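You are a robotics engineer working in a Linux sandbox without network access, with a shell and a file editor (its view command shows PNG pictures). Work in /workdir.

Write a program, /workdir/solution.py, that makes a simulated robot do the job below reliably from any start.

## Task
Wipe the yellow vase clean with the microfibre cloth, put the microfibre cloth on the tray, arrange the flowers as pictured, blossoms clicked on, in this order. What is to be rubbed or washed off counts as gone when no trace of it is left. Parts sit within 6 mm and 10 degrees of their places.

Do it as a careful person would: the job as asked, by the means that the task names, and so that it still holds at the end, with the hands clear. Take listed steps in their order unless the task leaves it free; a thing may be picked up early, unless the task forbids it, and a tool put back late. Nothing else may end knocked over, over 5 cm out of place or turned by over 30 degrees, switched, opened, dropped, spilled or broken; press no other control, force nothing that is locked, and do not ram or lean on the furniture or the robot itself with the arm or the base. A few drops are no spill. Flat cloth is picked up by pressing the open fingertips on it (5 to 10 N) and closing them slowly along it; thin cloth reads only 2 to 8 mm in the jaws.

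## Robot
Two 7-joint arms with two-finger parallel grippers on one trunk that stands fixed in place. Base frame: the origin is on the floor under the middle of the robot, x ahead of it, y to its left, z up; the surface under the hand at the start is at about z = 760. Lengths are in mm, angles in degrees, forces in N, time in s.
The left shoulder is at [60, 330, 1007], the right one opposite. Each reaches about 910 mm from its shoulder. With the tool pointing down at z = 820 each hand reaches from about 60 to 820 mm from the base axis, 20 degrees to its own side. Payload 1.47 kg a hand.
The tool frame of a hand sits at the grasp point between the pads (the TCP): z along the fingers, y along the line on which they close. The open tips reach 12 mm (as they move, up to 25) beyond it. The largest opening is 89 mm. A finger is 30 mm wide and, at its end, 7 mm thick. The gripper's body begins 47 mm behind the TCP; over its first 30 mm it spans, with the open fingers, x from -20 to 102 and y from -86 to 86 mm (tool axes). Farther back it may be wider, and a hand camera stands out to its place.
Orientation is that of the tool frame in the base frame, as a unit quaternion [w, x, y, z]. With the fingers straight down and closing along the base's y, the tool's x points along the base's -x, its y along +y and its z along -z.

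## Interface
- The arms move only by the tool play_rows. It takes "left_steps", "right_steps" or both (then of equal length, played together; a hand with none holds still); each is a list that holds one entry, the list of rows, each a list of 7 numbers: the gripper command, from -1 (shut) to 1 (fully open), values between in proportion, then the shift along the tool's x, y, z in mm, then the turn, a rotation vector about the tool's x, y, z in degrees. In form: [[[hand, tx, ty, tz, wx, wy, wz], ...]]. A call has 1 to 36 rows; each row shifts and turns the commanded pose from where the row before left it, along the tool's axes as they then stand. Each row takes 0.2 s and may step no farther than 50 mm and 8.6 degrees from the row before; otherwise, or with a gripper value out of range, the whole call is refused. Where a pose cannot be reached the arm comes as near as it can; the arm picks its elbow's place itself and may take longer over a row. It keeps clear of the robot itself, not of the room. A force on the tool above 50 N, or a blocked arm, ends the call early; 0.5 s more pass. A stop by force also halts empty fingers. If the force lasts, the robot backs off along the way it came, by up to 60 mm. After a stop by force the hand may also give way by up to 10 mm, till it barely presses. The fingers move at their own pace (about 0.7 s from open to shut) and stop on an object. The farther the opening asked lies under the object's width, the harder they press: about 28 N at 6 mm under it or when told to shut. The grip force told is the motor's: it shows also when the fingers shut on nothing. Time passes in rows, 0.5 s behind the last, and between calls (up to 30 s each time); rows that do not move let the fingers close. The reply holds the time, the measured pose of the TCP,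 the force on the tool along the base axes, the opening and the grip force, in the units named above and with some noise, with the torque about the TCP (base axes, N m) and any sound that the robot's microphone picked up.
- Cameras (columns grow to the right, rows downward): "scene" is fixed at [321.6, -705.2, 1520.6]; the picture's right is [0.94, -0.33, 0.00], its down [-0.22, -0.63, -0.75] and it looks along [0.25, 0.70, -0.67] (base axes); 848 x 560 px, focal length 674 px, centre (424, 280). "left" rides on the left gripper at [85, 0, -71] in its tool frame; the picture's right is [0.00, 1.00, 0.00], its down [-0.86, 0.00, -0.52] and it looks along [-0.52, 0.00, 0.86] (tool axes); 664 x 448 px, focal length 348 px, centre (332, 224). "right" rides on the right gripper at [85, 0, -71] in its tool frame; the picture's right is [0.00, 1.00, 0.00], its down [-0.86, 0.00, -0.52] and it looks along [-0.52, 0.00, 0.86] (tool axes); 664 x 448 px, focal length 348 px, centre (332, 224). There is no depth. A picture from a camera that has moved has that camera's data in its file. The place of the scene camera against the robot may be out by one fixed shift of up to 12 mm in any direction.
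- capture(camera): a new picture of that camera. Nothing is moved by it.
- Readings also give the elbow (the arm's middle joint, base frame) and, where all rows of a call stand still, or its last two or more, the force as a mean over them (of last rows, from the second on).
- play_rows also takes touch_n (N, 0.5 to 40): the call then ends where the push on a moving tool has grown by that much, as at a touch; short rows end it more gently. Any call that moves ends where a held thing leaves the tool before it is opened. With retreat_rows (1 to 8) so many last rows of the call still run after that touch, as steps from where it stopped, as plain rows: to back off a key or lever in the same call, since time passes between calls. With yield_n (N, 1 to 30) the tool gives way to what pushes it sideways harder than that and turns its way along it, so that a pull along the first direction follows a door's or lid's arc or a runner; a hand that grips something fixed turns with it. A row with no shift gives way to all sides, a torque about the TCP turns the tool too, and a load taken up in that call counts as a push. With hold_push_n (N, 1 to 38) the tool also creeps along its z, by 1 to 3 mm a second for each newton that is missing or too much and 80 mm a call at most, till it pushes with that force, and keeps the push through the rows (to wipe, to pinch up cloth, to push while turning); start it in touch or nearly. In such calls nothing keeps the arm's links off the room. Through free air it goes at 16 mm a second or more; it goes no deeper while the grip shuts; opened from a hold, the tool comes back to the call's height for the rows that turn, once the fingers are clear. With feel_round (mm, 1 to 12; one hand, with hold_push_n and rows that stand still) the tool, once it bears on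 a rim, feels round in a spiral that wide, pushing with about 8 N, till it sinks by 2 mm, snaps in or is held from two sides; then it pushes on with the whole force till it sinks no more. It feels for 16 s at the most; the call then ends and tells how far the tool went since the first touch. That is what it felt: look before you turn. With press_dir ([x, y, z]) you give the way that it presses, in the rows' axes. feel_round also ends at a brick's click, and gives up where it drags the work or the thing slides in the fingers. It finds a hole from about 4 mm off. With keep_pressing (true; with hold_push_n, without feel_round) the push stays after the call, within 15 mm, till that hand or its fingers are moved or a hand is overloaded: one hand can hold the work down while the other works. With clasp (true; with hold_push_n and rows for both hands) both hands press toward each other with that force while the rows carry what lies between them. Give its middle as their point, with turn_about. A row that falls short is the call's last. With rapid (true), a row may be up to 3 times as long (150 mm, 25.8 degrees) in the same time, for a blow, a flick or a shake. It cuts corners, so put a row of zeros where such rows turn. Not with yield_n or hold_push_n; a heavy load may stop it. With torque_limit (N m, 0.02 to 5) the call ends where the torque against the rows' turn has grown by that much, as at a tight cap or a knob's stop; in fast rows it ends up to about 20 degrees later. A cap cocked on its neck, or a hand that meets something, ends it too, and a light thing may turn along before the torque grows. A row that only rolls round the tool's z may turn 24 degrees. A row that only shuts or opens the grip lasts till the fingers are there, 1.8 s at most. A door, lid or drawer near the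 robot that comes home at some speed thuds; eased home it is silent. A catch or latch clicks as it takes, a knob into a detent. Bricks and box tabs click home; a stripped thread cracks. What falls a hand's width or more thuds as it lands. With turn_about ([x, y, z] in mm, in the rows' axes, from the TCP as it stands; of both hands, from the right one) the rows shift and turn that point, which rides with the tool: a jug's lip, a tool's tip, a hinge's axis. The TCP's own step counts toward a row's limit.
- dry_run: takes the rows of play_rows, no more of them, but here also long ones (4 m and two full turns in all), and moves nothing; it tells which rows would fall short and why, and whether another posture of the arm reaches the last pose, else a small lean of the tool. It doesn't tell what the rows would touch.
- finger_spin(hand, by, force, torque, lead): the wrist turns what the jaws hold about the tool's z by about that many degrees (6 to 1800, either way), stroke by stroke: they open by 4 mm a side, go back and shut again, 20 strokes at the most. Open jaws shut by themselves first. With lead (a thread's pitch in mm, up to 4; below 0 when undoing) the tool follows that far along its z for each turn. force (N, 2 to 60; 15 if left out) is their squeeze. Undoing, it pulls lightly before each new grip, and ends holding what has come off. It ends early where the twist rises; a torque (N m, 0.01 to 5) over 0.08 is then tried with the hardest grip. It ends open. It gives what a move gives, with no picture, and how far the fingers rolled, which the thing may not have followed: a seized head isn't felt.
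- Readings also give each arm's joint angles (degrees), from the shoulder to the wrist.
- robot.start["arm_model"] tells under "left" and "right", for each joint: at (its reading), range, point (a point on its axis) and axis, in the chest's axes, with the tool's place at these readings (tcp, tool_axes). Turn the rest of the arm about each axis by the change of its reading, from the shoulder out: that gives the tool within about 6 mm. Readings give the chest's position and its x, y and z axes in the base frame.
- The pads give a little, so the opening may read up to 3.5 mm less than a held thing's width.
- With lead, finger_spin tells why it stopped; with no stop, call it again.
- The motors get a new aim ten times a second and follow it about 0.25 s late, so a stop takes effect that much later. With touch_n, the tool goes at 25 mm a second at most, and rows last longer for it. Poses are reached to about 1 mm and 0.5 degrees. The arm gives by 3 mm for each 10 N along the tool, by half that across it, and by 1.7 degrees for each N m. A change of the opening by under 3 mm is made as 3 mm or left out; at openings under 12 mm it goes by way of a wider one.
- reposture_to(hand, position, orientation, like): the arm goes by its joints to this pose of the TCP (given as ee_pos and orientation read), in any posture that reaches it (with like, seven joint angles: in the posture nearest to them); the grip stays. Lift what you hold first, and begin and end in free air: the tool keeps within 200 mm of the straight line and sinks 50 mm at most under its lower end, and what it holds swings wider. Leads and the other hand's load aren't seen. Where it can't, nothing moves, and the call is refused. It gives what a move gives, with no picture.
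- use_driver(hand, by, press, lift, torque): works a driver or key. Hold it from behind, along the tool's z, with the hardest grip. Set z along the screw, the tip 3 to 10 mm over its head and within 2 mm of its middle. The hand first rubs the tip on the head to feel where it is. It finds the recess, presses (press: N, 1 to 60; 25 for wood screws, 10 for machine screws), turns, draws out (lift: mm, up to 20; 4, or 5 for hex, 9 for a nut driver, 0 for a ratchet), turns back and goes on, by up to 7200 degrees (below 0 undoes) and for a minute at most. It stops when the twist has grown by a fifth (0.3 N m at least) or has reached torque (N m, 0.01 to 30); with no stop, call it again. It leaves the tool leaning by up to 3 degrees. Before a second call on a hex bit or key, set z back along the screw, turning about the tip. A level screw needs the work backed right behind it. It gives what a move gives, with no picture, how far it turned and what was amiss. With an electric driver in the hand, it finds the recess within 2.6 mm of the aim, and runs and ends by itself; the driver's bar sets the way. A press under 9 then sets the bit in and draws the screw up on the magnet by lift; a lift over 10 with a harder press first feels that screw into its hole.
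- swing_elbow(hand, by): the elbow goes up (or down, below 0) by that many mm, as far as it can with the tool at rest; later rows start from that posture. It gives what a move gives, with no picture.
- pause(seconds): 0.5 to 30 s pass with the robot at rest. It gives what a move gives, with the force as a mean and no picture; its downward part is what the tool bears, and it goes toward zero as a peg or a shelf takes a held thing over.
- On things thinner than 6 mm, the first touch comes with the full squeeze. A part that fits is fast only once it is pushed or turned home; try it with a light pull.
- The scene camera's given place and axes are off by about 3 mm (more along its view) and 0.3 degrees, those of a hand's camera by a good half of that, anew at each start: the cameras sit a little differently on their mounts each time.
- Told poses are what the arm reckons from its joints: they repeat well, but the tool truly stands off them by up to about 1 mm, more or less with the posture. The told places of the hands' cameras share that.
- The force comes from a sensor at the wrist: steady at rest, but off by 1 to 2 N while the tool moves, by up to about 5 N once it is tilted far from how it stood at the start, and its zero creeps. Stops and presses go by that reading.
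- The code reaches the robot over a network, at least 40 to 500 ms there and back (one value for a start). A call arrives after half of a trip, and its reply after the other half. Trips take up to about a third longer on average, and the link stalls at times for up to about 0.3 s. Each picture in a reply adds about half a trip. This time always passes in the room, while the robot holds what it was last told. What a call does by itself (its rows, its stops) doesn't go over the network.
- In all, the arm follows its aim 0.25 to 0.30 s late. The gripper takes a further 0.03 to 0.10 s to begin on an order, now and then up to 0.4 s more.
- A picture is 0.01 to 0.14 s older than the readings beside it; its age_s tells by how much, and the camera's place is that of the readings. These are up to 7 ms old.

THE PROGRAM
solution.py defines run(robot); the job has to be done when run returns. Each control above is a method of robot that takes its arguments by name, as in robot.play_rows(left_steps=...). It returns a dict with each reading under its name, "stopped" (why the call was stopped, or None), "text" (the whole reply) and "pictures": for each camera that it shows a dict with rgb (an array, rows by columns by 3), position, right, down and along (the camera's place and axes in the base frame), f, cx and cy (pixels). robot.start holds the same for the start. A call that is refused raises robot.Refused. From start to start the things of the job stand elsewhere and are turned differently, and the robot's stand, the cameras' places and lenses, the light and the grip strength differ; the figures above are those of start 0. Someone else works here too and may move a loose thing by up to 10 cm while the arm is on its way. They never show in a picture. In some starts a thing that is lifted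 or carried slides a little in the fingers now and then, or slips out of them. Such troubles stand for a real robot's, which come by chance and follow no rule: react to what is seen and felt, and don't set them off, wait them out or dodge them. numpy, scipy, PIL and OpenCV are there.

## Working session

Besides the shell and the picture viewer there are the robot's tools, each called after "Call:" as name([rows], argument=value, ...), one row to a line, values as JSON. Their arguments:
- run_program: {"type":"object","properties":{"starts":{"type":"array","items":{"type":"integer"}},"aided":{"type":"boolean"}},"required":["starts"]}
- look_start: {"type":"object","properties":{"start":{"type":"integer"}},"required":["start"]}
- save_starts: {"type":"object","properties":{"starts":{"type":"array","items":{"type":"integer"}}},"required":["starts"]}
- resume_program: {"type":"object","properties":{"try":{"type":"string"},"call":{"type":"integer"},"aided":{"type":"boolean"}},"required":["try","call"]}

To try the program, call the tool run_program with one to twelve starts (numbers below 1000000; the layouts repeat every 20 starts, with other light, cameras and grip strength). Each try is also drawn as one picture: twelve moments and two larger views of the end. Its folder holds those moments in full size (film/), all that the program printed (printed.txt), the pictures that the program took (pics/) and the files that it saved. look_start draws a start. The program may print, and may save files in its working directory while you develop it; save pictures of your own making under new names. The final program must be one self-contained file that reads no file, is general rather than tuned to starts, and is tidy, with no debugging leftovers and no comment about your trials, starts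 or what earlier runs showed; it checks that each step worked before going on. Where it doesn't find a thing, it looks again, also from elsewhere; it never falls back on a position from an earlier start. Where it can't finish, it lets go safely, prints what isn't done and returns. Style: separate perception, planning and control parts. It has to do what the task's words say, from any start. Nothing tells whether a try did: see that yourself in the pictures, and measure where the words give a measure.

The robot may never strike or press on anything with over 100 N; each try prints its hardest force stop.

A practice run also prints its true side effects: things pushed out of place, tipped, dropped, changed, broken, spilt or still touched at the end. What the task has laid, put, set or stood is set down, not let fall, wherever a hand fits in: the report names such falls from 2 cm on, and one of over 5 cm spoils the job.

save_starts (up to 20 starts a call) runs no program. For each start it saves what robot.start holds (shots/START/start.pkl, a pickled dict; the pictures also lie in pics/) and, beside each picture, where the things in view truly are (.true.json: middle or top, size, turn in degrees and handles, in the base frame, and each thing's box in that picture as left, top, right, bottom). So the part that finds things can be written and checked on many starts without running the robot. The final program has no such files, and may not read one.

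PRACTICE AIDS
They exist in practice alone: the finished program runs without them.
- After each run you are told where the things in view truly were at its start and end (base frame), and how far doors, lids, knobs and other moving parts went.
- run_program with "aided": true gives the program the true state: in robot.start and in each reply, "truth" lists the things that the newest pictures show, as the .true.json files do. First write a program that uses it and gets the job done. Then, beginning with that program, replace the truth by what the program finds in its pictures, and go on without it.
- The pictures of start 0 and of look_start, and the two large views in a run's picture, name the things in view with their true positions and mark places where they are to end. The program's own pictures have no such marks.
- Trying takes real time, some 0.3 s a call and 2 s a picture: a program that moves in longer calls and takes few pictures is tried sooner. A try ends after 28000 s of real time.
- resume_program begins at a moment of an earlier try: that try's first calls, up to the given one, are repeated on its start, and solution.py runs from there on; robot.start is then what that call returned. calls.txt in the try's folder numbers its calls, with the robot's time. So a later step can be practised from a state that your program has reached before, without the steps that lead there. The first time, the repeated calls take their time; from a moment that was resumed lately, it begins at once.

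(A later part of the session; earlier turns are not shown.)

```bash
cd /workdir; cat src/c_see.py
```

```text
# =============================================================================
# Perception: pictures, colours and the fitting of shapes
# =============================================================================
def ramp(values, low, high):
    return np.clip((values - low) / (high - low), 0, 1)


def above_neighbours(values, size):
    """The values less the median of so many pixels around."""
    values = values - np.median(values[::8, ::8])
    steps = np.clip(128 + 70 * values, 0, 255).astype(np.uint8)
    return values - (cv2.medianBlur(steps, size) - 127.5) / 70


def colour_map(name, logs):
    """How much each pixel looks like the named colour; a step of 1 is a clear edge.

    Lamps and daylight change the warmth of a surface, but hardly its tint.
    """
    red, blue, light = logs[..., 0] - logs[..., 1], logs[..., 2] - logs[..., 1], logs.mean(2)
    tint, warmth = 0.85 * red + 0.5 * blue, 0.5 * red - 0.85 * blue
    green = ramp(tint, -0.14, -0.5)
    plain = ramp(np.abs(tint + 0.05), 0.3, 0.15) * ramp(light, 3.7, 4.2)

    def above_usual(values):
        usual = np.median(values[::4, ::4][plain[::4, ::4] > 0.5 * plain.max()])
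        return plain * np.maximum(values - usual + 0.7, 0)

    makers = {
        "green": lambda: green,
        "holder": lambda: green * ramp(warmth, 0.3, 0.15),
        "cloth": lambda: ramp(red, -0.7, -0.9) * ramp(blue, 0.0, -0.1),
        "pink": lambda: ramp(np.minimum(tint, red + 0.7 * blue), 0.06, 0.28),
        "blue": lambda: ramp(blue, 0.2, 0.5),
        "stain": lambda: ramp(above_neighbours(tint + 0.5 * blue, 25), 0.02, 0.2),
        "odd": lambda: ramp(np.abs(above_neighbours(light, 61)), 0.08, 0.3) * ramp(np.abs(tint + 0.05), 0.25, 0.15),
        "gold": lambda: ramp(warmth, 0.25, 0.7) * ramp(red, 0.0, 0.15),
        "light": lambda: 1.5 * light,
        "top": lambda: ramp(light - np.percentile(light[::4, ::4], 65), -0.75, -0.35),
        "brown": lambda: 5 * np.minimum(red, 0.4),
        "any": lambda: np.dstack([3.5 * light, 5 * tint, 4 * warmth]),
        "white": lambda: above_usual(2 * light - 5 * warmth + 12 * tint),
        "yellow": lambda: above_usual(1.5 * light + 2 * warmth - 12 * tint),
        "wood": lambda: above_usual(7 * np.minimum(warmth, 0.4) + 6 * tint + 0.5 * light),
        "pale": lambda: above_usual(1.5 * light - 5 * warmth),
    }
    return makers[name]().astype(np.float32)


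def camera_pose(picture):
    return pose(picture["position"], unit([picture["right"], picture["down"], picture["along"]]).T)


class View:
    """A picture with its camera, which has the pose mount in the frame of its hand's tool."""

    def __init__(self, picture, mount):
        camera = camera_pose(picture)
        self.position, self.axes, self.focal = origin(camera), camera[:3, :3].T, float(picture["f"])
        self.tool = camera @ inverse(mount)
        lens = np.array([[self.focal, 0, picture["cx"] - 0.5], [0, self.focal, picture["cy"] - 0.5], [0, 0, 1]])
        self.matrix = lens @ np.hstack([self.axes, -self.axes @ self.position[:, None]])
        self.layers = [np.log(cv2.GaussianBlur(picture["rgb"].astype(np.float32), (0, 0), 0.7) + 8)]
        self.hidden, self.maps, self.masked = np.zeros(picture["rgb"].shape[:2], np.uint8), {}, {}

    def without(self, pieces):
        """The same view, in which what the convex pieces cover counts as unseen."""
        view = copy.copy(self)
        view.hidden, view.masked = self.hidden.copy(), {}
        for pixels, depths in map(self.project, pieces):
            if (depths > 20).sum() > 2:
                cv2.fillConvexPoly(view.hidden, cv2.convexHull(pixels[depths > 20].round().astype(np.int32)), 1)
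        return view

    def within(self, place):
        """The same view for things that are given in the frame of that place."""
        view = copy.copy(self)
        view.position, view.axes = carry(inverse(place), self.position), self.axes @ place[:3, :3]
        view.matrix = self.matrix @ place
        return view

    def shared_with(self, views):
        """A view of those colours that other views from this hand show too, which are those of its load."""
        view = copy.copy(self)
        view.layers, view.maps, view.masked = [layer for other in (self, *views) for layer in other.layers], {}, {}
        return view

    def project(self, points):
        """Pixels and depths of points."""
        scaled = points @ self.matrix[:, :3].T + self.matrix[:, 3]
        return scaled[..., :2] / np.maximum(scaled[..., 2:], 1), scaled[..., 2]

    def frames(self, points, margin=0.0):
        """Whether the points lie in the picture, or within so many mm of it."""
        pixels, depths = self.project(points)
        half = np.array(self.hidden.shape[::-1]) / 2
        excess = (np.abs(pixels - half) - half).max(-1)
        return (depths > 20) & (excess * depths < margin * self.focal)

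    def sample(self, colour, places, points):
        """The colour map at the points of a thing at each of the places; NaN where unseen."""
        if colour not in self.maps:
            self.maps[colour] = np.min([colour_map(colour, layer) for layer in self.layers], axis=0)
        if colour not in self.masked:
            self.masked[colour] = self.maps[colour].copy()
            self.masked[colour][self.hidden > 0] = np.nan
        matrices = (self.matrix @ places).astype(np.float32)
        across, down, depth = (matrices[:, i, :3] @ points.T.astype(np.float32) + matrices[:, i, 3:]
                               for i in range(3))
        scale = 1 / np.maximum(depth, 1)
        return cv2.remap(self.masked[colour], across * scale, down * scale, cv2.INTER_LINEAR, borderValue=[np.nan] * 4)

    def outline(self, place, pieces, covers, width):
        """Points just inside and outside the joint outline of convex pieces, in the thing's frame."""
        hulls, rims = [], []
        for piece in [*pieces, *covers]:
            pixels = self.project(carry(place, piece))[0]
            order = cv2.convexHull(pixels.astype(np.float32), returnPoints=False)[:, 0]
            order = np.append(order, order[0])
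            sides = np.diff(pixels[order], axis=0)
            normals = unit(sides[:, ::-1] * (1, -1))
            hulls.append((normals, dot(normals, pixels[order[:-1]])))
            run = np.append(0, np.cumsum(norm(sides)))
            stops = np.arange(0.5, int(np.clip(run[-1] / 3, 6, 70))) * run[-1] / int(np.clip(run[-1] / 3, 6, 70))
            points = np.stack([np.interp(stops, run, c) for c in piece[order].T], 1)
            rims.append((points, normals[np.searchsorted(run, stops) - 1]))
        inner, outer = [], []
        for own, (points, normals) in enumerate(rims[:len(pieces)]):
            pixels, depths = self.project(carry(place, points))
            free = np.ones(len(points), bool)
            for other, (facing, offsets) in enumerate(hulls):
                if other != own:
                    free &= ((pixels + width * normals) @ facing.T - offsets).max(1) > 0.5 * width
            steps = (normals * (width * depths / self.focal)[:, None]) @ self.axes[:2] @ place[:3, :3]
            inner.append((points - steps)[free])
            outer.append((points + steps)[free])
        return np.vstack([*inner, pieces[0][:1]]), np.vstack([*outer, pieces[0][:1]])


@dataclass
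class Cue:
    """Points of a thing that show more of a colour than their partners, or than a half.

    With the colour "any", every difference from the partners counts.
    """
    colour: str
    inner: np.ndarray
    outer: np.ndarray = None
    weight: float = 1.0


@dataclass
class Look:
    """How a thing shows in pictures: by the outline of its convex pieces and by further cues."""
    colour: str
    pieces: list
    cues: list = field(default_factory=list)
    covers: list = field(default_factory=list)
    reach: float = 60.0
    weight: float = 1.0   # how much the colour counts along the outline
    edge: float = 0.0     # how much a step of any kind counts there
    details: tuple = ()   # looks of portions that count on their own

    def cues_in(self, view, place, width):
        inner, outer = view.outline(place, self.pieces, self.covers, width)
        cues = [Cue(self.colour, inner, outer, self.weight), Cue("any", inner, outer, self.edge), *self.cues]
        return ([cue for cue in cues if cue.weight and len(cue.inner) > 1]
                + [cue for detail in self.details for cue in detail.cues_in(view, place, width)])


def agreement(views, cues, places, reach=60.0):
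    """How well each of the places agrees with the views, up to about 0.7; cues has a list for each view."""
    total, weight = np.zeros(len(places)), np.full(len(places), 1e-6)
    for view, listed in zip(views, cues):
        shown = np.flatnonzero(view.frames(origin(places), reach))
        for cue in listed:
            weight += 0.2 * cue.weight / len(views)
            for part in (shown[i:i + 20000] for i in range(0, len(shown), 20000)):
                steps = view.sample(cue.colour, places[part], cue.inner)
                if cue.outer is None:
                    steps = 2 * steps - 1
                else:
                    steps = steps - view.sample(cue.colour, places[part], cue.outer)
                if cue.colour == "any":
                    steps = norm(steps) - 0.25
                known = np.isfinite(steps)
                total[part] += cue.weight * np.tanh(1.2 * np.where(known, steps, 0)).mean(1)
                weight[part] += cue.weight * (0.1 + 0.9 * known.mean(1))
    return total / weight


def nudged(place, changes, pivot, across):
    """The place after rows of a shift and a rotation vector.

    They count along its own axes (or with y toward across), about the point at pivot on its z axis.
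    """
    sideways = axis_of(place, 0) if across is None else np.cross(across, axis_of(place))
    hinge = frame(carry(place, pivot * Z), axis_of(place), sideways)
    moves = pose(changes[..., :3], Rotation.from_rotvec(changes[..., 3:], degrees=True).as_matrix())
    return hinge @ moves @ inverse(hinge) @ place


def match(views, look, place):
    """How well the views agree with a thing at that place."""
    return float(agreement(views, [look.cues_in(view, place, 1.5) for view in views], place[None], np.inf)[0])


def fit(views, look, place, spread, pivot=0.0, across=None, stiffness=0.01,
        widths=(4, 3, 2.5, 2, 1.5, 1.5, 1, 1, 1, 1), start=None):
    """The pose near the given one that agrees best with the views, and that agreement.

    spread tells how far the pose may be off, as a row for nudged; start, in shares of it, narrows
    the search. Widths are the cues' sizes in pixels, round by round.
    """
    views = [view for view in views if view.frames(carry(place, pivot * Z), look.reach)]
    if not views:
        return place, 0.0
    random, spread = np.random.default_rng(0), np.array(spread, float)
    mean, scatter = (np.zeros(6), np.eye(6)) if start is None else (start, 0.12 * np.eye(6))
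    for width in widths:
        cues = [look.cues_in(view, nudged(place, mean * spread, pivot, across), width) for view in views]
        trials = random.multivariate_normal(mean, scatter, 150) * (spread > 0)
        scores = agreement(views, cues, nudged(place, trials * spread, pivot, across), np.inf)
        best = trials[np.argsort(stiffness * dot(trials, trials) - scores)[:15]]
        scatter = 0.3 * scatter + 0.7 * (best - mean).T @ (best - mean) / len(best)
        mean = best.mean(0)
    place = nudged(place, mean * spread, pivot, across)
    return place, match(views, look, place)


def leading(places, scores, count, apart, points=np.zeros((1, 3))):
    """Indices of the best places whose given points keep apart."""
    order, chosen = np.argsort(-scores)[:4000], []
    spots = carry(places[order], points)
    while len(order) and len(chosen) < count:
        chosen.append(order[0])
        distances = norm(spots - spots[0]).mean(1)
        order, spots = order[distances > apart], spots[distances > apart]
    return chosen


def search(views, cues, places, count, apart, reach=60.0, **options):
    """The best of many places, by cues that are alike in all views."""
    scores = agreement(views, [cues] * len(views), places, reach)
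    return places[leading(places, scores, count, apart, **options)]


# =============================================================================
# Perception: how the things look
# =============================================================================
def rod(radius, low, high):
    return np.vstack([ring(radius, low), ring(radius, high)])


def along(*heights):
    return np.multiply.outer(np.array(heights, float), Z)


def slab(size, low, high):
    return np.stack(grid((-size[0] / 2, size[0] / 2), (-size[1] / 2, size[1] / 2), (low, high)), 1)


def border(corners, width, count=8):
    """Points within and beyond the sides of a flat, upright-cornered outline."""
    share = np.linspace(0.1, 0.9, count)[:, None]
    inner, outer = [], []
    for a, b in zip(corners, np.roll(corners, 1, 0)):
        out = width * unit((a + b) / 2 - corners.mean(0))
        inner.append(a + share * (b - a) - out)
        outer.append(a + share * (b - a) + out)
    return np.vstack(inner), np.vstack(outer)


def top_corners(size):
    return np.array([(-1, -1, 2), (-1, 1, 2), (1, 1, 2), (1, -1, 2)]) * size / 2


def hole_cue(mouths, radius, weight, depth=0.0):
    """Dark holes in lighter rings."""
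    return Cue("light", carry(mouths, ring(radius, 0.0, 8)).reshape(-1, 3),
               carry(mouths, ring(0.3 * radius, -depth, 8)).reshape(-1, 3), weight)


def blossom_look(colour, edge):
    centre = Cue("gold", ring(1.2, 17.7, 8), ring(5.5, 17.7, 8), 0.35)
    return Look(colour, [TUBE, *carry(turn(Z, np.arange(5) * 72.0), PETAL)], [centre], reach=15, edge=edge)


TUBE = rod(6, 0, 17)
STEM = rod(2.25, 0, 52)
BUD = np.vstack([ring(2.5, 93), rod(BUD_WIDTH / 2, 99, BUD_TOP)])
PEG = rod(2.8, BUD_TOP, SPRIG_LENGTH)
LEAVES = np.vstack([ring(2.5, 44), ring(14, 62), ring(18, 80), ring(17, 97)])
SPRIG_BODY = Cue("green", np.vstack([along(5, 15, 25, 35, 45, 55, 65, 75, 85, 102, 108, 114),
                                    ring(5, 64, 4), ring(6, 74, 4)]), weight=0.6)
SPRIG_LOOK = Look("green", [STEM, BUD, PEG], [SPRIG_BODY], [LEAVES])
BLOSSOM_LOOKS = {"pink": blossom_look("pink", 0.0), "white": blossom_look("white", 0.6)}
HOLDER_LOOK = Look("green", [rod(38, 21, 25), rod(28, 0, 21), *carry(HOLDER_MOUTHS, rod(6.2, -25, 0))],
                   [hole_cue(HOLDER_MOUTHS, 4.8, 1.0, 1.5),
                    Cue("light", ring(28.5, 25, 24), ring(24.5, 25, 24), 0.3)], reach=20)
VASE_THROAT = Cue("light", ring(32, 137), ring(12, 120), 0.5)  # dark within the light rim
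VASE_LOOK = Look("yellow", [np.vstack([ring(r, h, 32) for r, h in zip(VASE_RADII[i:j], VASE_HEIGHTS[i:j])])
                            for i, j in ((0, 7), (6, 9), (8, 11))], [VASE_THROAT], reach=20)
STAND_LOOK = Look("wood", [slab(STAND_SIZE, 0, STAND_SIZE[2])], [hole_cue(pose(STAND_SOCKETS), 7, 0.6)], reach=100)
< truncated lines 305-372 >
...(Z, (0, 180)), (5, 5, 0, 0, 0, 1.5))


def find_leaflet(views):
    return find_flat(views, LEAFLET_LOOK, LEAFLET_FACE, np.arange(-45, 46, 5))


def find_bottle(views):
    starts = search(views, [Cue("blue", rod(20, 20, 110))], pose(spots(15)), 1, 50)
    return best_fit(views, BOTTLE_LOOK, starts, (12, 12, 0, 0, 0, 0), widths=(8, 6, 4, 3, 2, 2))


def find_cloth(views):
    """The middle of the cloth on the table, and how large it is against the folded one."""
    points = coloured(views, "cloth", spots(5) + 20 * Z, 0.0)
    if len(points) < 10:
        return None, 0.0
    points = points[norm(points - np.median(points, 0)) < 2.2 * CLOTH_RADIUS]
    return points.mean(0) - 20 * Z, len(points) * 25 / (2 * CLOTH_RADIUS) ** 2


def find_vase(views, around=None):
    points = spots(8, around)
    cues = [Cue("yellow", ring(28, 55, 12), ring(85, 10, 12)), replace(VASE_THROAT, weight=1.5)]
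    starts = search(views, cues, pose(points[points[:, 0] < FARTHEST]), 8, 30, 20.0)
    place, _ = best_fit(views, VASE_LOOK, starts, (10, 10, 0, 0, 0, 0), widths=(10, 8, 6, 4, 3, 2), stiffness=0.002)
    return fit(views, VASE_LOOK, place, (2, 2, 0, 0, 0, 0), widths=(2, 2, 1.5, 1.5, 1.5))


def find_table(views):
    """The table's front right corner, with the top along its x and y."""
    front, side = np.outer(np.arange(30, 800, 30), Y), np.outer(np.arange(20, 330, 20), X)

    def edges(width):
        return [Cue("top", front + (width + 10) * X, front - width * X), Cue("top", front + 50 * X, None, 0.5),
                Cue("top", side + width * Y, side - width * Y, 0.5)]

    corners = spots(20)
    place = search(views, edges(22), turned(corners[corners[:, 0] < 500], turn(Z, np.arange(-15, 16, 3))), 1, 1, 400)
    band = Cue("brown", np.vstack([front + 4 * X] * 2), np.vstack([front + 18 * X, front - 10 * X]), 2.0)
    dx, dy, yaw = grid(np.arange(-24, 121, 3), np.arange(-24, 25, 6), np.arange(-4, 4.1, 0.5))
    places = place @ pose(np.outer(dx, X) + np.outer(dy, Y)) @ turn(Z, yaw)
    return search(views, [*edges(5), band], places, 1, 1, 400)[0]


@dataclass
class Ground:
    """The poses of what stands about on the table."""
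    table: np.ndarray
    stand: np.ndarray
    tray: np.ndarray
    leaflet: np.ndarray
    bottle: np.ndarray

    @classmethod
    def find(cls, views, known=None):
        """Find it all; what is hidden now counts as unmoved, if it is known."""
        places = {"table": known.table if known else find_table(views)}
        for name, finder, least in (("stand", find_stand, 0.25), ("tray", find_tray, 0.25),
                                    ("leaflet", find_leaflet, 0.2), ("bottle", find_bottle, 0.08)):
            place, score = finder(views)
            if score < least and not known:
                raise Trouble(f"the {name} is not seen")
            places[name] = place if score >= least else getattr(known, name)
        return cls(**places)

    def inside(self, points):
        """How far the points lie within the table's edges."""
        on_table = carry(inverse(self.table), points)
        return np.minimum(on_table[..., :2].min(-1), TABLE_WIDTH - on_table[..., 1])

    def height(self, points, margin=0.0):
        """The height of the surface under the points, with the stand and the tray grown by a margin."""
        heights = np.full(np.shape(points)[:-1], TABLE_Z)
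        for place, size in ((self.tray, TRAY_SIZE), (self.stand, STAND_SIZE)):
            inside = (np.abs(carry(inverse(place), points))[..., :2] < size[:2] / 2 + margin).all(-1)
            heights = np.where(inside, TABLE_Z + size[2], heights)
        return heights

    def settle(self, part):
        """Lift the part's pose out of the surface that it lies on."""
        points = carry(part.place, np.vstack(PART_LOOKS[part.kind].pieces))
        part.place = shifted(part.place, np.clip((self.height(points, -5) - points[:, 2]).max(), 0, 5) * Z)
        return part

    def open_spots(self, step, around, radius, margin):
        """Points on the surfaces where a loose thing may lie; near an edge on both levels."""
        points = spots(step, around, radius)
        by_leaflet = carry(inverse(self.leaflet), points)
        points = points[(self.inside(points) > margin) & (points[:, 0] < FARTHEST)
                        & ((by_leaflet[:, 0] < LEAFLET_FACE[0, 0] - margin)
                           | (np.abs(by_leaflet[:, 1]) > LEAFLET_FACE[1, 1] + margin))]
        levels = [points * (1, 1, 0) + np.outer(self.height(points, edge), Z) for edge in (-20, 20)]
        return np.unique(np.vstack(levels), axis=0)


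def holder_finder(views, kind, points):
    """A search for the holder, upright or leaning, with its underside near one of the points."""
    places = pose(coloured(views, "green", points + 25 * Z, 0.0) - 25 * Z)
    rough = replace(PART_LOOKS[kind], cues=[])
    leans = np.vstack([[np.eye(4)], turn(heading(np.arange(0, 360, 45)), 12)])
    variants = (pose(25 * Z) @ leans[:, None] @ turn(Z, np.arange(0, 90, 10)) @ pose(-25 * Z)).reshape(-1, 4, 4)

    def best(views):
        starts = search(views, [Cue("holder", ring(32, 25), ring(46, 20))], places, 2, 30, 0.0)
        place, _ = best_fit(views, rough, starts, (5, 5, 6, 12, 12, 0), pivot=25, widths=(5, 4, 3, 3, 2, 2))
        if place is None:
            return None, 0.0
        starts = search(views, HOLDER_LOOK.cues, place @ variants, 4, 6, points=origin(HOLDER_MOUTHS))
        return best_fit(views, HOLDER_LOOK, starts, (2, 2, 3, 7, 7, 6), pivot=25)

    return best


def sprig_finder(views, kind, points):
    """A search for a sprig that stands or lies with its leaves over one of the points."""
    line = along(5, 15, 25, 35, 104, 112)
    cues = [SPRIG_BODY, Cue("green", np.vstack([line, line]), np.vstack([line + 10 * Y, line - 10 * Y]))]
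    postures = []
    for height, elevation, step in ((14, 8, 10), (28, 22, 10), (20, -19, 10), (64, 85, 60)):
        ways = frame(np.zeros(3), heading(np.arange(0, 360, step), elevation)) @ pose(-65 * Z)
        places = turned(coloured(views, "green", points + height * Z, 0.0), ways)
        postures.append(places[np.argsort(-agreement(views, [cues] * len(views), places))[:1500]])

    def best(views):
        starts = np.vstack([search(views, cues, places, 2, 15, points=along(0, 118)) for places in postures])
        starts = search(views, cues, starts, 6, 5, points=along(0, 118))
        return best_fit(views, PART_LOOKS[kind], starts, (5, 3, 4, 5, 7, 0), pivot=60)

    return best


def blossom_finder(views, colour, points):
    """A search for a blossom of that colour that stands, lies or is upside down at one of the points."""
    look, rolls = PART_LOOKS[colour], turn(Z, np.arange(0, 72, 18))
    ways = np.vstack([rolls, pose(PETAL_TOP * Z) @ turn(X, 180) @ rolls, tipped(np.arange(0, 360, 20))])
    body = np.vstack([ring(5, 14, 8), ring(10, 18, 8)])
    blobs = {colour: Cue(colour, body, ring(25, 12))}
    if colour == "white":  # seen from its shaded side, it is darker than the table, as its shadow is
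        blobs["odd"] = Cue("odd", body, ring(28, 12))
    starts = []
    for name, cue in blobs.items():
        for seed in search(views, [cue], pose(coloured(views, name, points + 15 * Z, -0.1) - 15 * Z), 10, 20, 0.0):
            near = pose(points[norm(points - origin(seed)) < 24])
            widths = {view: 2.5 * view.focal / view.project(origin(seed))[1] for view in views
                      if view.frames(origin(seed), look.reach)}
            scores = [agreement(widths, [look.cues_in(view, seed @ way, width) for view, width in widths.items()],
                                near @ way, np.inf) for way in ways]
            places = (near @ ways[:, None]).reshape(-1, 4, 4)
            starts += list(places[leading(places, np.ravel(scores), 3, 7, along(0, 22))])

    def fitted(views, place):
        spread = (2.5, 2.5, 2, 3, 3, 14) if abs(axis_of(place)[2]) > 0.8 else (2, 3, 3, 8, 4, 16)
        return fit(views, look, place, spread, 15)

    found = sorted((fitted(views, place) for place in starts), key=lambda pair: -pair[1])

    def best(views):
        return max(((place, match(views, look, place)) for place, _ in found), key=lambda pair: pair[1], default=(None, 0.0))

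    return best


def part_pieces(parts):
    """Convex pieces that cover the parts with a little to spare."""
    return [carry(part.place, piece + 2 * unit(piece - piece.mean(0)) + 2 * unit(piece * (1, 1, 0)))
            for part in parts for piece in (*PART_LOOKS[part.kind].pieces, *PART_LOOKS[part.kind].covers)]


def blanked(views, pieces):
    return [view.without(pieces) for view in views]


def find_parts(views, kind, points, count):
    """Up to so many parts of a kind, the clearest first; each is blanked out before the next is looked for."""
    best = {"holder": holder_finder, "sprig": sprig_finder}.get(kind, blossom_finder)(views, kind, points)
    found = []
    for _ in range(count):
        part = Part(kind, *best(views))
        if part.score < FAINT:
            break
        if kind == "sprig" or all(norm(part.middle() - other.middle()) > 20 for other in found):
            found.append(part)
        views = blanked(views, part_pieces([part]))
    return found


def refit_part(views, part, size=1.0):
    """The part as the views show it near its pose."""
    spread = {"holder": (3, 3, 3, 4, 4, 5), "sprig": (3, 3, 3, 4, 4, 0)}.get(part.kind, (2.5, 2.5, 2.5, 4, 4, 8))
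    return Part(part.kind, *fit(views, PART_LOOKS[part.kind], part.place, np.multiply(spread, size),
                                PART_MIDDLES[part.kind]))


def track(views, look, place, spread, pivot, across=None):
    """The pose of a thing that was last known at that place, and its agreement; it may have slid far."""
    views = [view for view in views if view.frames(carry(place, pivot * Z), look.reach)]
    trials = np.random.default_rng(0).normal(size=(12000, 6)) * np.outer(np.linspace(0.3, 2.5, 12000), np.sign(spread))
    places = nudged(place, trials * spread, pivot, across)
    scores = agreement(views, [look.cues_in(view, place, 2.5) for view in views], places, np.inf)
    best = None
    for i in leading(places, scores - 0.03 * norm(trials), 4, 3, np.vstack(look.pieces)[::8]):
        found = fit(views, look, place, spread, pivot, across, 0.007, (2.5, 2, 2, 1.5, 1.5, 1, 1, 1, 1, 1), trials[i])
        best = found if best is None or found[1] > best[1] + 0.02 else best
    return best


def past_load(views, part):
    """The views of a hand, without the part that sits so in its fingers."""
    return [view.without(part_pieces([Part(part.kind, view.tool @ part.place)])) for view in views]


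def find_held(views, part, grip):
    """The part as it sits in the fingers, from views of that hand."""
    views = [view.within(view.tool) for view in views]
    if part.kind == "sprig":  # its end stands free only if the green behind it is taken away
        views = [views[-1].shared_with(views[:-1])]
    return Part(part.kind, *track(views, HELD_LOOKS[part.kind], part.place, grip.slack, grip.heights[0], Y))


def find_standing(views, place, ground):
    """A sprig that stands on the ground about so; from above, its leaves hide all but its bud."""
    sight = carry(place, BUD_TOP * Z) - views[-1].position
    start = shifted(place, sight * (ground.height(origin(place)) - origin(place)[2]) / sight[2])
    return Part("sprig", *track(views, BUD_LOOK, start, (3, 3, 0, 1.5, 1.5, 0), BUD_TOP))


def find_planted(views, look, seat, least):
    """The pose of a sprig that stands in its seat, where it may lean; or None if it agrees less than asked."""
    place, score = track(views, look, seat, (0, 0, 1.5, 2.2, 2.2, 0), SPRIG_SINKS / 2)
    in_seat = angle_between(axis_of(place), axis_of(seat)) < 7.5 and norm(origin(place) - origin(seat)) < 6
    return place if score > least and in_seat else None


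def find_crowned(views, colour, seat):
    """The pose of a sprig in its seat, by the blossom on it and turned as that is; or None."""
    look, crown = replace(BLOSSOM_LOOKS[colour], reach=120), pose(BUD_TOP * Z)
    place, score = track(views, look, seat @ crown, (0, 0, 1.5, 2.5, 2.5, 16), SPRIG_SINKS / 2 - BUD_TOP)
    return place @ inverse(crown) if score > CLEAR and angle_between(axis_of(place), axis_of(seat)) < 10 else None


def find_shown(views, sprig, grip, closing):
    """A sprig that a hand holds from its side, by its top; it may have swung about the line of closing."""
    found = None
    for swing in (1, 4):
        spread = np.add(grip.slack, (1, 1, 1, 1, 0, 0)) * (1, 1, 1, 1, swing, 0)
        part = Part("sprig", *track(views, TOP_LOOK, sprig.place, spread, grip.heights[0], closing))
        found = part if found is None or part.score > found.score + 0.03 else found
    return found


@dataclass
class Mark:
    """A mark on the vase's wall: its middle and its half sizes, as azimuth and height."""
    azimuth: float
    height: float
    sweep: float
    rise: float


def covered(seen, mark):
    """Whether the azimuths that are seen take in the whole mark."""
    wanted = mark.azimuth + np.linspace(-1, 1, 5)[:, None] * (mark.sweep + 10)
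    return bool((np.abs(wrap(seen - wanted)).min(1, initial=180) < 2).all())


def find_mark(views, vase, least, within=None):
    """The largest mark of at least so many mm2 on the vase, or None; and the azimuths that are seen well."""
    azimuths, heights = grid(np.arange(0, 360, 1.5), np.arange(24, 126, 1.5))
    points = origin(vase) + vase_radius(heights)[:, None] * heading(azimuths) + np.outer(heights, Z)
    slope = np.degrees(np.arctan((vase_radius(heights - 6) - vase_radius(heights + 6)) / 12))
    stain, best = np.zeros(len(points)), np.full(len(points), 0.3)
    for view in views:
        sight = view.position - points
        at_rim = points - origin(vase) + sight * ((VASE_HEIGHTS[-1] - heights) / sight[:, 2])[:, None]
        facing = dot(unit(sight), heading(azimuths, slope)) * (norm(at_rim[:, :2]) > VASE_RADII[-1] + 5)
        values = view.sample("stain", pose()[None], points)[0]
        better = (facing > best) & np.isfinite(values)
        stain[better], best[better] = values[better], facing[better]
    seen = (best > 0.3)[(heights > 55) & (heights < 100)].reshape(240, -1).mean(1) > 0.7
    if within:
        stain *= np.abs(wrap(azimuths - within.azimuth)) < within.sweep + 15
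    marked = (stain > 0.5).reshape(240, -1)
    centre = 1.5 * ndimage.uniform_filter1d(marked.sum(1, float), 25, mode="wrap").argmax()
    offsets = wrap(azimuths - centre)
    chosen = marked.ravel() & (np.abs(offsets) < 35)
    if 1.8 * chosen.sum() < least:
        return None, 1.5 * np.flatnonzero(seen)
    (left, right), (low, high) = (np.percentile(values[chosen], (2, 98)) for values in (offsets, heights))
    mark = Mark(centre + (left + right) / 2, (low + high) / 2, (right - left) / 2, (high - low) / 2)
    return mark, 1.5 * np.flatnonzero(seen)
```

```bash
cd /workdir; sed -n 303,374p src/c_see.py; cat src/f_arm.py
```

```text
                            for i, j in ((0, 7), (6, 9), (8, 11))], [VASE_THROAT], reach=20)
STAND_LOOK = Look("wood", [slab(STAND_SIZE, 0, STAND_SIZE[2])], [hole_cue(pose(STAND_SOCKETS), 7, 0.6)], reach=100)
TRAY_LOOK = Look("pale", [slab(TRAY_SIZE, 0, TRAY_SIZE[2])] + [
    slab(size, 0, TRAY_RIM) + (x, y, 0) for size, x, y in (
        ((4, TRAY_SIZE[1]), -179.5, 0), ((4, TRAY_SIZE[1]), 179.5, 0), ((TRAY_SIZE[0], 4), 0, 133))], reach=150)
LEAFLET_LOOK = Look("pale", [LEAFLET_FACE], reach=200)
BOTTLE_LOOK = Look("blue", [rod(BOTTLE_RADIUS - 3, 8, 130)], reach=40)
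PART_LOOKS = {"holder": HOLDER_LOOK, "sprig": SPRIG_LOOK, **BLOSSOM_LOOKS}
# A sprig from its side, where its top stands free; from its top, where the bud stands before the leaves;
# and from behind, where the stem's end stands free.
TOP_LOOK = Look("green", [BUD, PEG], [Cue("green", along(*range(58, 98, 4)), weight=0.3),
                                      Cue("green", along(*range(101, 117, 2)), along(*range(123, 139, 2)), 0.4)],
                [LEAVES], reach=120, edge=0.3, details=[Look("green", [PEG], covers=[BUD], weight=0.5)])
BUD_BODY = Cue("green", np.vstack([along(65, 75, 85, 102, 108, 114), ring(4, 105, 6)]), weight=0.3)
BUD_LOOK = Look("green", [BUD, PEG], [BUD_BODY], reach=120, weight=0.3, edge=1.0,
                details=[Look("green", [piece], weight=0.0, edge=0.4) for piece in (PEG, ring(BUD_WIDTH / 2, BUD_TOP))])
STEM_LOOK = Look("green", [STEM, BUD, PEG], [Cue("green", along(*range(2, 30, 3)), along(*range(-9, -37, -3)), 0.6)],
                 [LEAVES], details=[Look("green", [rod(2.25, 0, 2)], covers=[rod(2.4, 4, 52)], weight=0.6)])
HELD_LOOKS = {"holder": HOLDER_LOOK, "sprig": STEM_LOOK,
              **{colour: replace(look, weight=0.5, edge=1.0) for colour, look in BLOSSOM_LOOKS.items()}}


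# =============================================================================
# Perception: finding the things
# =============================================================================
FAINT, CLEAR, SURE = 0.18, 0.3, 0.45  # agreements: worth a closer look, confirmed, and beyond doubt
FARTHEST = 860.0                      # the hands reach no farther ahead
SURE_OF_BUD = 0.54                    # leaves have many edges, so a bud has to agree better


def spots(step, around=None, radius=150.0):
    """Points at the table's height, all over the reach of the arms or around a point."""
    if around is None:
        return np.stack(grid(np.arange(120, 1050, step), np.arange(-700, 560, step), [TABLE_Z]), 1)
    span = np.arange(-radius, radius + 1, step)
    return np.stack(grid(span + around[0], span + around[1], [TABLE_Z]), 1)


def turned(points, turns):
    """Every one of the turns at every one of the points."""
    return (pose(points)[:, None] @ turns).reshape(-1, 4, 4)


def coloured(views, colour, points, least):
    """Those of the points that show the colour in most views."""
    return points[agreement(views, [[Cue(colour, np.zeros((1, 3)))]] * len(views), pose(points), 0.0) > least]


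def best_fit(views, look, places, spread, **options):
    """The best fit from several starts, and its agreement."""
    return max((fit(views, look, place, spread, **options) for place in places),
               key=lambda found: found[1], default=(None, 0.0))


def find_flat(views, look, corners, yaws):
    """A board, tray or sheet with the given corners."""
    cue = Cue(look.colour, *border(corners, 18))
    starts = search(views, [cue], turned(spots(22), turn(Z, yaws)), 8, 60, look.reach, points=corners)
    return best_fit(views, look, starts, (14, 14, 0, 0, 0, 6), widths=(12, 10, 8, 6, 5, 4, 3, 2, 2, 1.5),
                    stiffness=0.002)


def find_stand(views):
    place, _ = find_flat(views, STAND_LOOK, top_corners(STAND_SIZE), np.arange(0, 90, 10))
    return best_fit(views, STAND_LOOK, place @ turn(Z, np.arange(4) * 90.0), (6, 6, 0, 0, 0, 2))


def find_tray(views):
    place, _ = find_flat(views, TRAY_LOOK, top_corners(TRAY_SIZE), np.arange(0, 180, 10))
    return best_fit(views, TRAY_LOOK, place @ turn(Z, (0, 180)), (5, 5, 0, 0, 0, 1.5))


# =============================================================================
# Control: one arm
# =============================================================================
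class Arm:
    """Moves one arm and keeps its readings."""

    def __init__(self, robot, side):
        self.robot, self.side = robot, side
        self.kinematics = Kinematics(robot.start, side)
        self.partner, self.held, self.parked = None, None, False
        self.command, self.heard = 1.0, ""
        self._read(robot.start)
        self.aim = self.refuge = self.tool  # the commanded pose, and the last one in free air
        self.mount = inverse(self.tool) @ camera_pose(robot.start["pictures"][side])

    def _read(self, reply):
        w, x, y, z = reply[f"{self.side}_orientation"]
        self.tool = pose(reply[f"{self.side}_ee_pos"], Rotation.from_quat([x, y, z, w]).as_matrix())
        self.joints = np.array(reply[f"{self.side}_joint angles"], float)
        self.opening = float(reply[f"{self.side}_grip_width"])
        self.heard += str(reply.get("heard") or "")
        self.stopped = reply.get("stopped")
        if self.stopped:  # after a stop, the rows of both hands go on from where they stand
            self.aim, self.partner.aim = self.tool, self.partner.tool
        if self.held and self.opening < EMPTY:
            kind, self.held = self.held.part.kind, None
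            raise Lost(f"the {NAMES[kind]} has slipped out of the {self.side} hand")

    def hand(self):
        return self.held.hand() if self.held else hand_balls(self.opening)

    def obstacles(self):
        return self.kinematics.obstacles(self.joints, self.hand())

    def load(self):
        """The held part where it is now."""
        return Part(self.held.part.kind, self.tool @ self.held.part.place)

    def play(self, rows, **options):
        """Play the rows; tells whether they ran to their end."""
        for i in range(0, len(rows), 36):
            steps = [[float(value) for value in row] for row in rows[i:i + 36]]
            try:
                self._read(self.robot.play_rows(**{f"{self.side}_steps": [steps]}, **options))
            except self.robot.Refused as refusal:
                self.aim = self.tool
                raise Trouble(f"a move of the {self.side} hand was refused: {refusal}") from refusal
            if self.stopped:
                return False
        return True

    def move(self, *goals, step=45.0, opening=None, **options):
        """Go through the tool poses in straight lines; tells whether nothing stopped the hand."""
        if opening is not None:
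            self.command = min(1.0, 2 * opening / FULL_OPENING - 1)
        rows = []
        for goal in goals:
            count = max(norm(origin(goal) - origin(self.aim)) / step, norm(turn_between(self.aim, goal)) / 8.4)
            way = blend(self.aim, goal, max(1, math.ceil(count)))
            rows += [[self.command, *origin(inverse(a) @ b), *turn_between(a, b)] for a, b in zip(way, way[1:])]
            self.aim = goal
        return self.play(rows, **options)

    def error(self, goal):
        return norm(origin(goal) - origin(self.tool)) + 2 * norm(turn_between(self.tool, goal))

    def head_for(self, *goals, **options):
        """Move through free air, as near to the last goal as the arm gets."""
        if not self.move(*goals, **options):
            raise Trouble(f"the {self.side} hand was stopped: {self.stopped}")
        if self.error(goals[-1]) > 3.5:
            self.aim = self.tool

    def go(self, *goals, **options):
        """Move through free air and make sure of arriving."""
        self.head_for(*goals, **options)
        if self.error(goals[-1]) > 3.5:
            self.head_for(goals[-1], step=15)
        if self.error(goals[-1]) > 6:
            raise Trouble(f"the {self.side} hand does not arrive")

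    def touch(self, goal, force, step=4.0):
        """Creep toward the goal; tells whether the hand met something on the way."""
        start = self.aim
        if self.move(goal, step=step, touch_n=force):
            return False
        way = unit(origin(goal) - origin(start))
        self.aim = pose(origin(start) + way * dot(way, origin(self.tool) - origin(start)), goal[:3, :3])
        return True

    def grip(self, opening):
        """Set the opening; 0 shuts the fingers with full force."""
        self.move(self.aim, opening=opening)
        return self.opening

    def seize(self, part, grip):
        """Shut the fingers on the part and make sure that they hold something of its width."""
        if not grip.widths[0] <= self.grip(0) <= grip.widths[1]:
            width = self.opening
            self.grip(grip.opening)
            raise Trouble(f"the {self.side} hand shut to {width:.1f} mm on the {NAMES[part.kind]}'s {grip.name}")
        self.held = Held(Part(part.kind, inverse(self.tool) @ part.place), grip)

    def release(self):
        """Open the fingers; gives the part where it was let go."""
        part, opening, self.held = self.load(), self.held.grip.opening, None
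        self.grip(opening)
        return part

    def press(self, force, direction, rows=3):
        """Push with that force in a direction of the base frame."""
        self.play([[self.command, 0, 0, 0, 0, 0, 0]] * rows, hold_push_n=force,
                  press_dir=(unit(direction) @ self.tool[:3, :3]).tolist())
        self.aim = self.tool

    def swing(self, goal, splits=3):
        """Go to the joint angles along the straight line in joint space."""
        way = origin(self.kinematics.forward(np.linspace(self.joints, goal, 9))[0])
        bulge = norm(way - np.linspace(way[0], way[-1], 9)).max()
        sag = min(way[0, 2], way[-1, 2]) - way[:, 2].min()
        tool = self.kinematics.forward(goal)[0][0]
        if splits == 0 or (bulge < 120 and sag < 25):
            x, y, z, w = Rotation.from_matrix(tool[:3, :3]).as_quat().tolist()
            try:
                reply = self.robot.reposture_to(hand=self.side, position=origin(tool).tolist(),
                                                orientation=[w, x, y, z], like=goal.tolist())
            except self.robot.Refused:
                if splits == 0:
                    return self.go(tool)
            else:
                self.aim = self.refuge = tool
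                self._read(reply)
                if self.stopped or self.error(tool) > 15:
                    self.aim = self.refuge = self.tool
                    raise Trouble(f"the {self.side} arm was stopped: {self.stopped}")
                return None
        self.swing((self.joints + goal) / 2, splits - 1)
        return self.swing(goal, splits - 1)
```

```bash
cd /workdir; cat src/g_cell.py
```

```text
# =============================================================================
# Control: both arms in the scene
# =============================================================================
# Where each hand's camera stands for a survey, and the spot of the table that it looks at.
SURVEY = {"left": [((400, 300), (350, 280)), ((640, 260), (670, 270)), ((620, 40), (620, 40)), ((380, 60), (310, 60))],
          "right": [((340, -120), (280, -120)), ((580, -130), (580, -130)), ((570, -340), (570, -340)),
                    ((340, -340), (290, -370))]}
SURVEY_HEIGHT = 1200.0
CROSS = np.array([(0, 1), (1, 0), (0, -1), (-1, 0)], float)  # ways for a hand to step aside, along its x and y
PROBES = np.vstack([(0, 0), CROSS[[1, 3, 0, 2]], 1.1 * np.array([(1, 1), (-1, -1), (1, -1), (-1, 1)]), 2 * CROSS[1::2]])


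class Cell:
    """Gets the arms about the table and keeps the scene up to date."""

    def __init__(self, robot):
        self.robot, self.scene, self.surveys = robot, None, 0
        self.fresh = None  # the kind of part that was next to be mounted at the last survey
        self.arms = {side: Arm(robot, side) for side in SIDES}
        self.arms["left"].partner, self.arms["right"].partner = self.arms["right"], self.arms["left"]

    def planner(self):
        return Planner(self.scene, {side: arm.kinematics for side, arm in self.arms.items()},
                       {side: arm.joints for side, arm in self.arms.items()})

    def reach(self, arm):
        things = self.scene.obstacles() if self.scene else UNSEEN_TABLE
        return Reach(arm.kinematics, arm.hand(), things + arm.partner.obstacles())

    def travel(self, arm, joints):
        arm.parked = False
        beyond_table = (lambda points: self.scene.ground.inside(points) < 40) if arm.held else None
        reach = self.reach(arm)
        stops = reach.path(arm.joints, joints, 25, beyond_table) or reach.path(arm.joints, joints, 10, beyond_table)
        if stops is None:
            raise Trouble(f"the {arm.side} arm finds no clear path")
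        for stop in stops:
            arm.swing(stop)

    def park(self, arm):
        if not arm.parked:
            self.travel(arm, parked(arm.kinematics, arm.side))
            arm.parked = True

    def call(self, side):
        """The arm of that side, with the other one out of its way."""
        self.park(self.arms[side].partner)
        return self.arms[side]

    def look(self, arm, target=None):
        """A view from the hand, without its fingers and without the other arm where that is before the target."""
        view = View(self.robot.capture(camera=arm.side)["pictures"][arm.side], arm.mount)
        (centres,), radii = arm.partner.kinematics.balls(arm.partner.joints, hand_balls(arm.partner.opening))
        depths, limit = view.project(centres)[1], np.inf if target is None else view.project(target)[1]
        balls = np.column_stack([centres, radii])[(depths > radii) & (depths < limit)]
        return view.without([carry(view.tool, piece) for piece in finger_pieces(arm.opening)] + ball_pieces(balls))

    def peek(self, arm, target, offsets):
        """Views of the target from about these offsets of the hand, and from where it waits."""
        reach, here, views = self.reach(arm), arm.aim, []
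        least = min(12.0, reach.gap(arm.joints)[0] - 1)
        x_shares, backs, y_shares = grid((1, 0.5, 0), (0, 25, 60), (1, 0.6))
        for x, y in offsets:
            steps = np.stack([x * x_shares, y * y_shares, -backs], 1)
            stages = [here @ pose(share * steps) for share in (0.35, 0.7, 1)]
            feasible = np.isfinite(reach.rate(stages, least, arm.joints)[1]) & (norm(steps[:, :2]) > 0)
            if feasible.any():
                arm.head_for(*[here] * bool(views), stages[-1][feasible.argmax()])
                views.append(self.look(arm, target))
        arm.go(here)
        return [*views, self.look(arm, target)]

    def face(self, target, azimuth, elevation, distance):
        """Bring the camera that gets there best to see the target from about that direction; gives its arm or None."""
        plan = cheapest(self.planner().view(side, arm.hand(), target, azimuth, elevation, distance)
                        for side, arm in self.arms.items())
        if plan is None:
            return None
        arm = self.call(plan.side)
        self.travel(arm, plan.joints)
        return arm

    def flanks(self, arms, sprig, elevations, giver=None):
        """Views of the sprig's top from one of the arms, from one side after the other; giver may be holding it."""
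        others, tried = giver.obstacles() if giver else Obstacles(), []
        for _ in range(3):
            plan = cheapest(self.planner().flank(arm.side, arm.hand(), sprig, elevations, others, tried) for arm in arms)
            if plan is None:
                raise Trouble("the sprig's top cannot be looked at")
            tried.append(plan.tool)
            arm = self.arms[plan.side] if giver else self.call(plan.side)
            self.travel(arm, plan.joints)
            views = self.peek(arm, carry(sprig, BUD_TOP * Z), 55 * CROSS[:3])
            yield past_load(views, arm.held.part) if arm.held else views

    def overview(self):
        """Views of the whole table from above; each time from somewhere else."""
        shift, views = 55 * heading(130.0 * self.surveys) * (self.surveys > 0), []
        self.surveys += 1
        for side, stations in SURVEY.items():
            arm = self.call(side)
            for station, spot in stations:
                position = shift + (*station, SURVEY_HEIGHT)
                ahead = unit((position - arm.kinematics.points[0]) * (1, 1, 0)) + X
                sight = np.array([*spot, TABLE_Z]) + shift - position
                tools = shifted(frame(position, sight, np.cross(sight, ahead)) @ inverse(CAMERA_IN_TOOL), along(0, 40))
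                joints, strain = self.reach(arm).rate([tools], 20)
                if np.isfinite(strain).any():
                    self.travel(arm, joints[np.isfinite(strain).argmax()])
                    views.append(self.look(arm))
        return views

    def survey(self):
        """Look over the table and find all that is not mounted yet."""
        views = self.overview()
        scene = self.scene or Scene(None, None)
        scene.ground = Ground.find(views, scene.ground)
        if scene.holder is None:
            place, score = find_vase(views)
            if score < CLEAR:
                raise Trouble("the vase is not seen")
            scene.vase = place
        else:
            self.follow_posy(views)
        scene.cloth, scene.loose, self.scene = find_cloth(views)[0], [], scene
        kinds = [kind for kind, _ in scene.steps_left()]
        self.fresh = next(iter(kinds), None)
        for kind in dict.fromkeys(kinds):
            found = find_parts(blanked(views, scene.covers(kind)), kind, scene.spots_for(kind, 4),
                               kinds.count(kind) + (kind != "holder"))
            scene.loose += map(scene.ground.settle, found)
            views = blanked(views, part_pieces(found[:kinds.count(kind)]))

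    def follow_posy(self, views, least=SURE):
        """Find the holder in the vase anew; tells whether it was found. A small shift counts from that agreement on."""
        scene = self.scene

        def near(holder):
            flowers = part_pieces(replace(scene, holder=holder).flowers())
            return track(blanked(views, flowers), HOLDER_LOOK, holder, (2.5, 2.5, 1, 0, 0, 3), 25)

        place, score = near(scene.holder)
        if score < SURE:
            for part in find_parts(views, "holder", spots(4, origin(scene.vase), 130) + HOLDER_SEAT * Z, 1):
                seat = origin(part.place) * (1, 1, 0) + origin(scene.holder) * Z
                other = near(nearest(frame(seat, Z, axis_of(part.place, 0)) @ turn(Z, (0, 90, 180, 270)), scene.holder))
                place, score = other if other[1] > score + 0.1 else (place, score)
        if score > (CLEAR if norm(origin(place) - origin(scene.holder)) > 10 else least):
            scene.put_holder(place)
        return score > CLEAR

    def relocate(self, views, part):
        """Find the loose part anew in close views, at its place or nearby."""
        scene = self.scene
        others = [other for other in scene.loose if other is not part and other.score > CLEAR
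                  and norm(other.middle() - part.middle()) > 15]
        stand, score = fit(views, STAND_LOOK, scene.ground.stand, (4, 4, 0, 0, 0, 1.5))
        if score > SURE:
            scene.ground.stand = stand
        views = blanked(views, scene.covers(part.kind) + part_pieces(others))
        stayed = refit_part(views, part)
        for radius in (24, 132):
            found = find_parts(views, part.kind, scene.spots_for(part.kind, 3, part.middle(), radius), 1)
            best = max([stayed, *found], key=lambda candidate: candidate.score)
            if best.score > CLEAR:
                break
        else:
            scene.loose.remove(part)
            raise (Lost if part.score > CLEAR else Trouble)(f"the {NAMES[part.kind]} is not where it was seen")
        if part.views and stayed.score > max(CLEAR, best.score - 0.08):  # the earlier close views still hold
            views = part.views + views
            best = refit_part(views, part)
        by_buds = (find_standing(views, guess.place, scene.ground) for guess in (part, best) if guess.is_standing_sprig())
        best = next((sprig for sprig in by_buds if sprig.score > SURE_OF_BUD), best)
        part.place, part.score, part.views = scene.ground.settle(best).place, best.score, views[-9:]

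    @staticmethod
    def withdraw(arm):
        """Draw the hand back to where it last was in free air."""
        if arm.error(arm.refuge) > 5:
            arm.aim = arm.tool
            arm.move(arm.refuge, step=20, opening=None if arm.held else max(arm.opening, 14))
```

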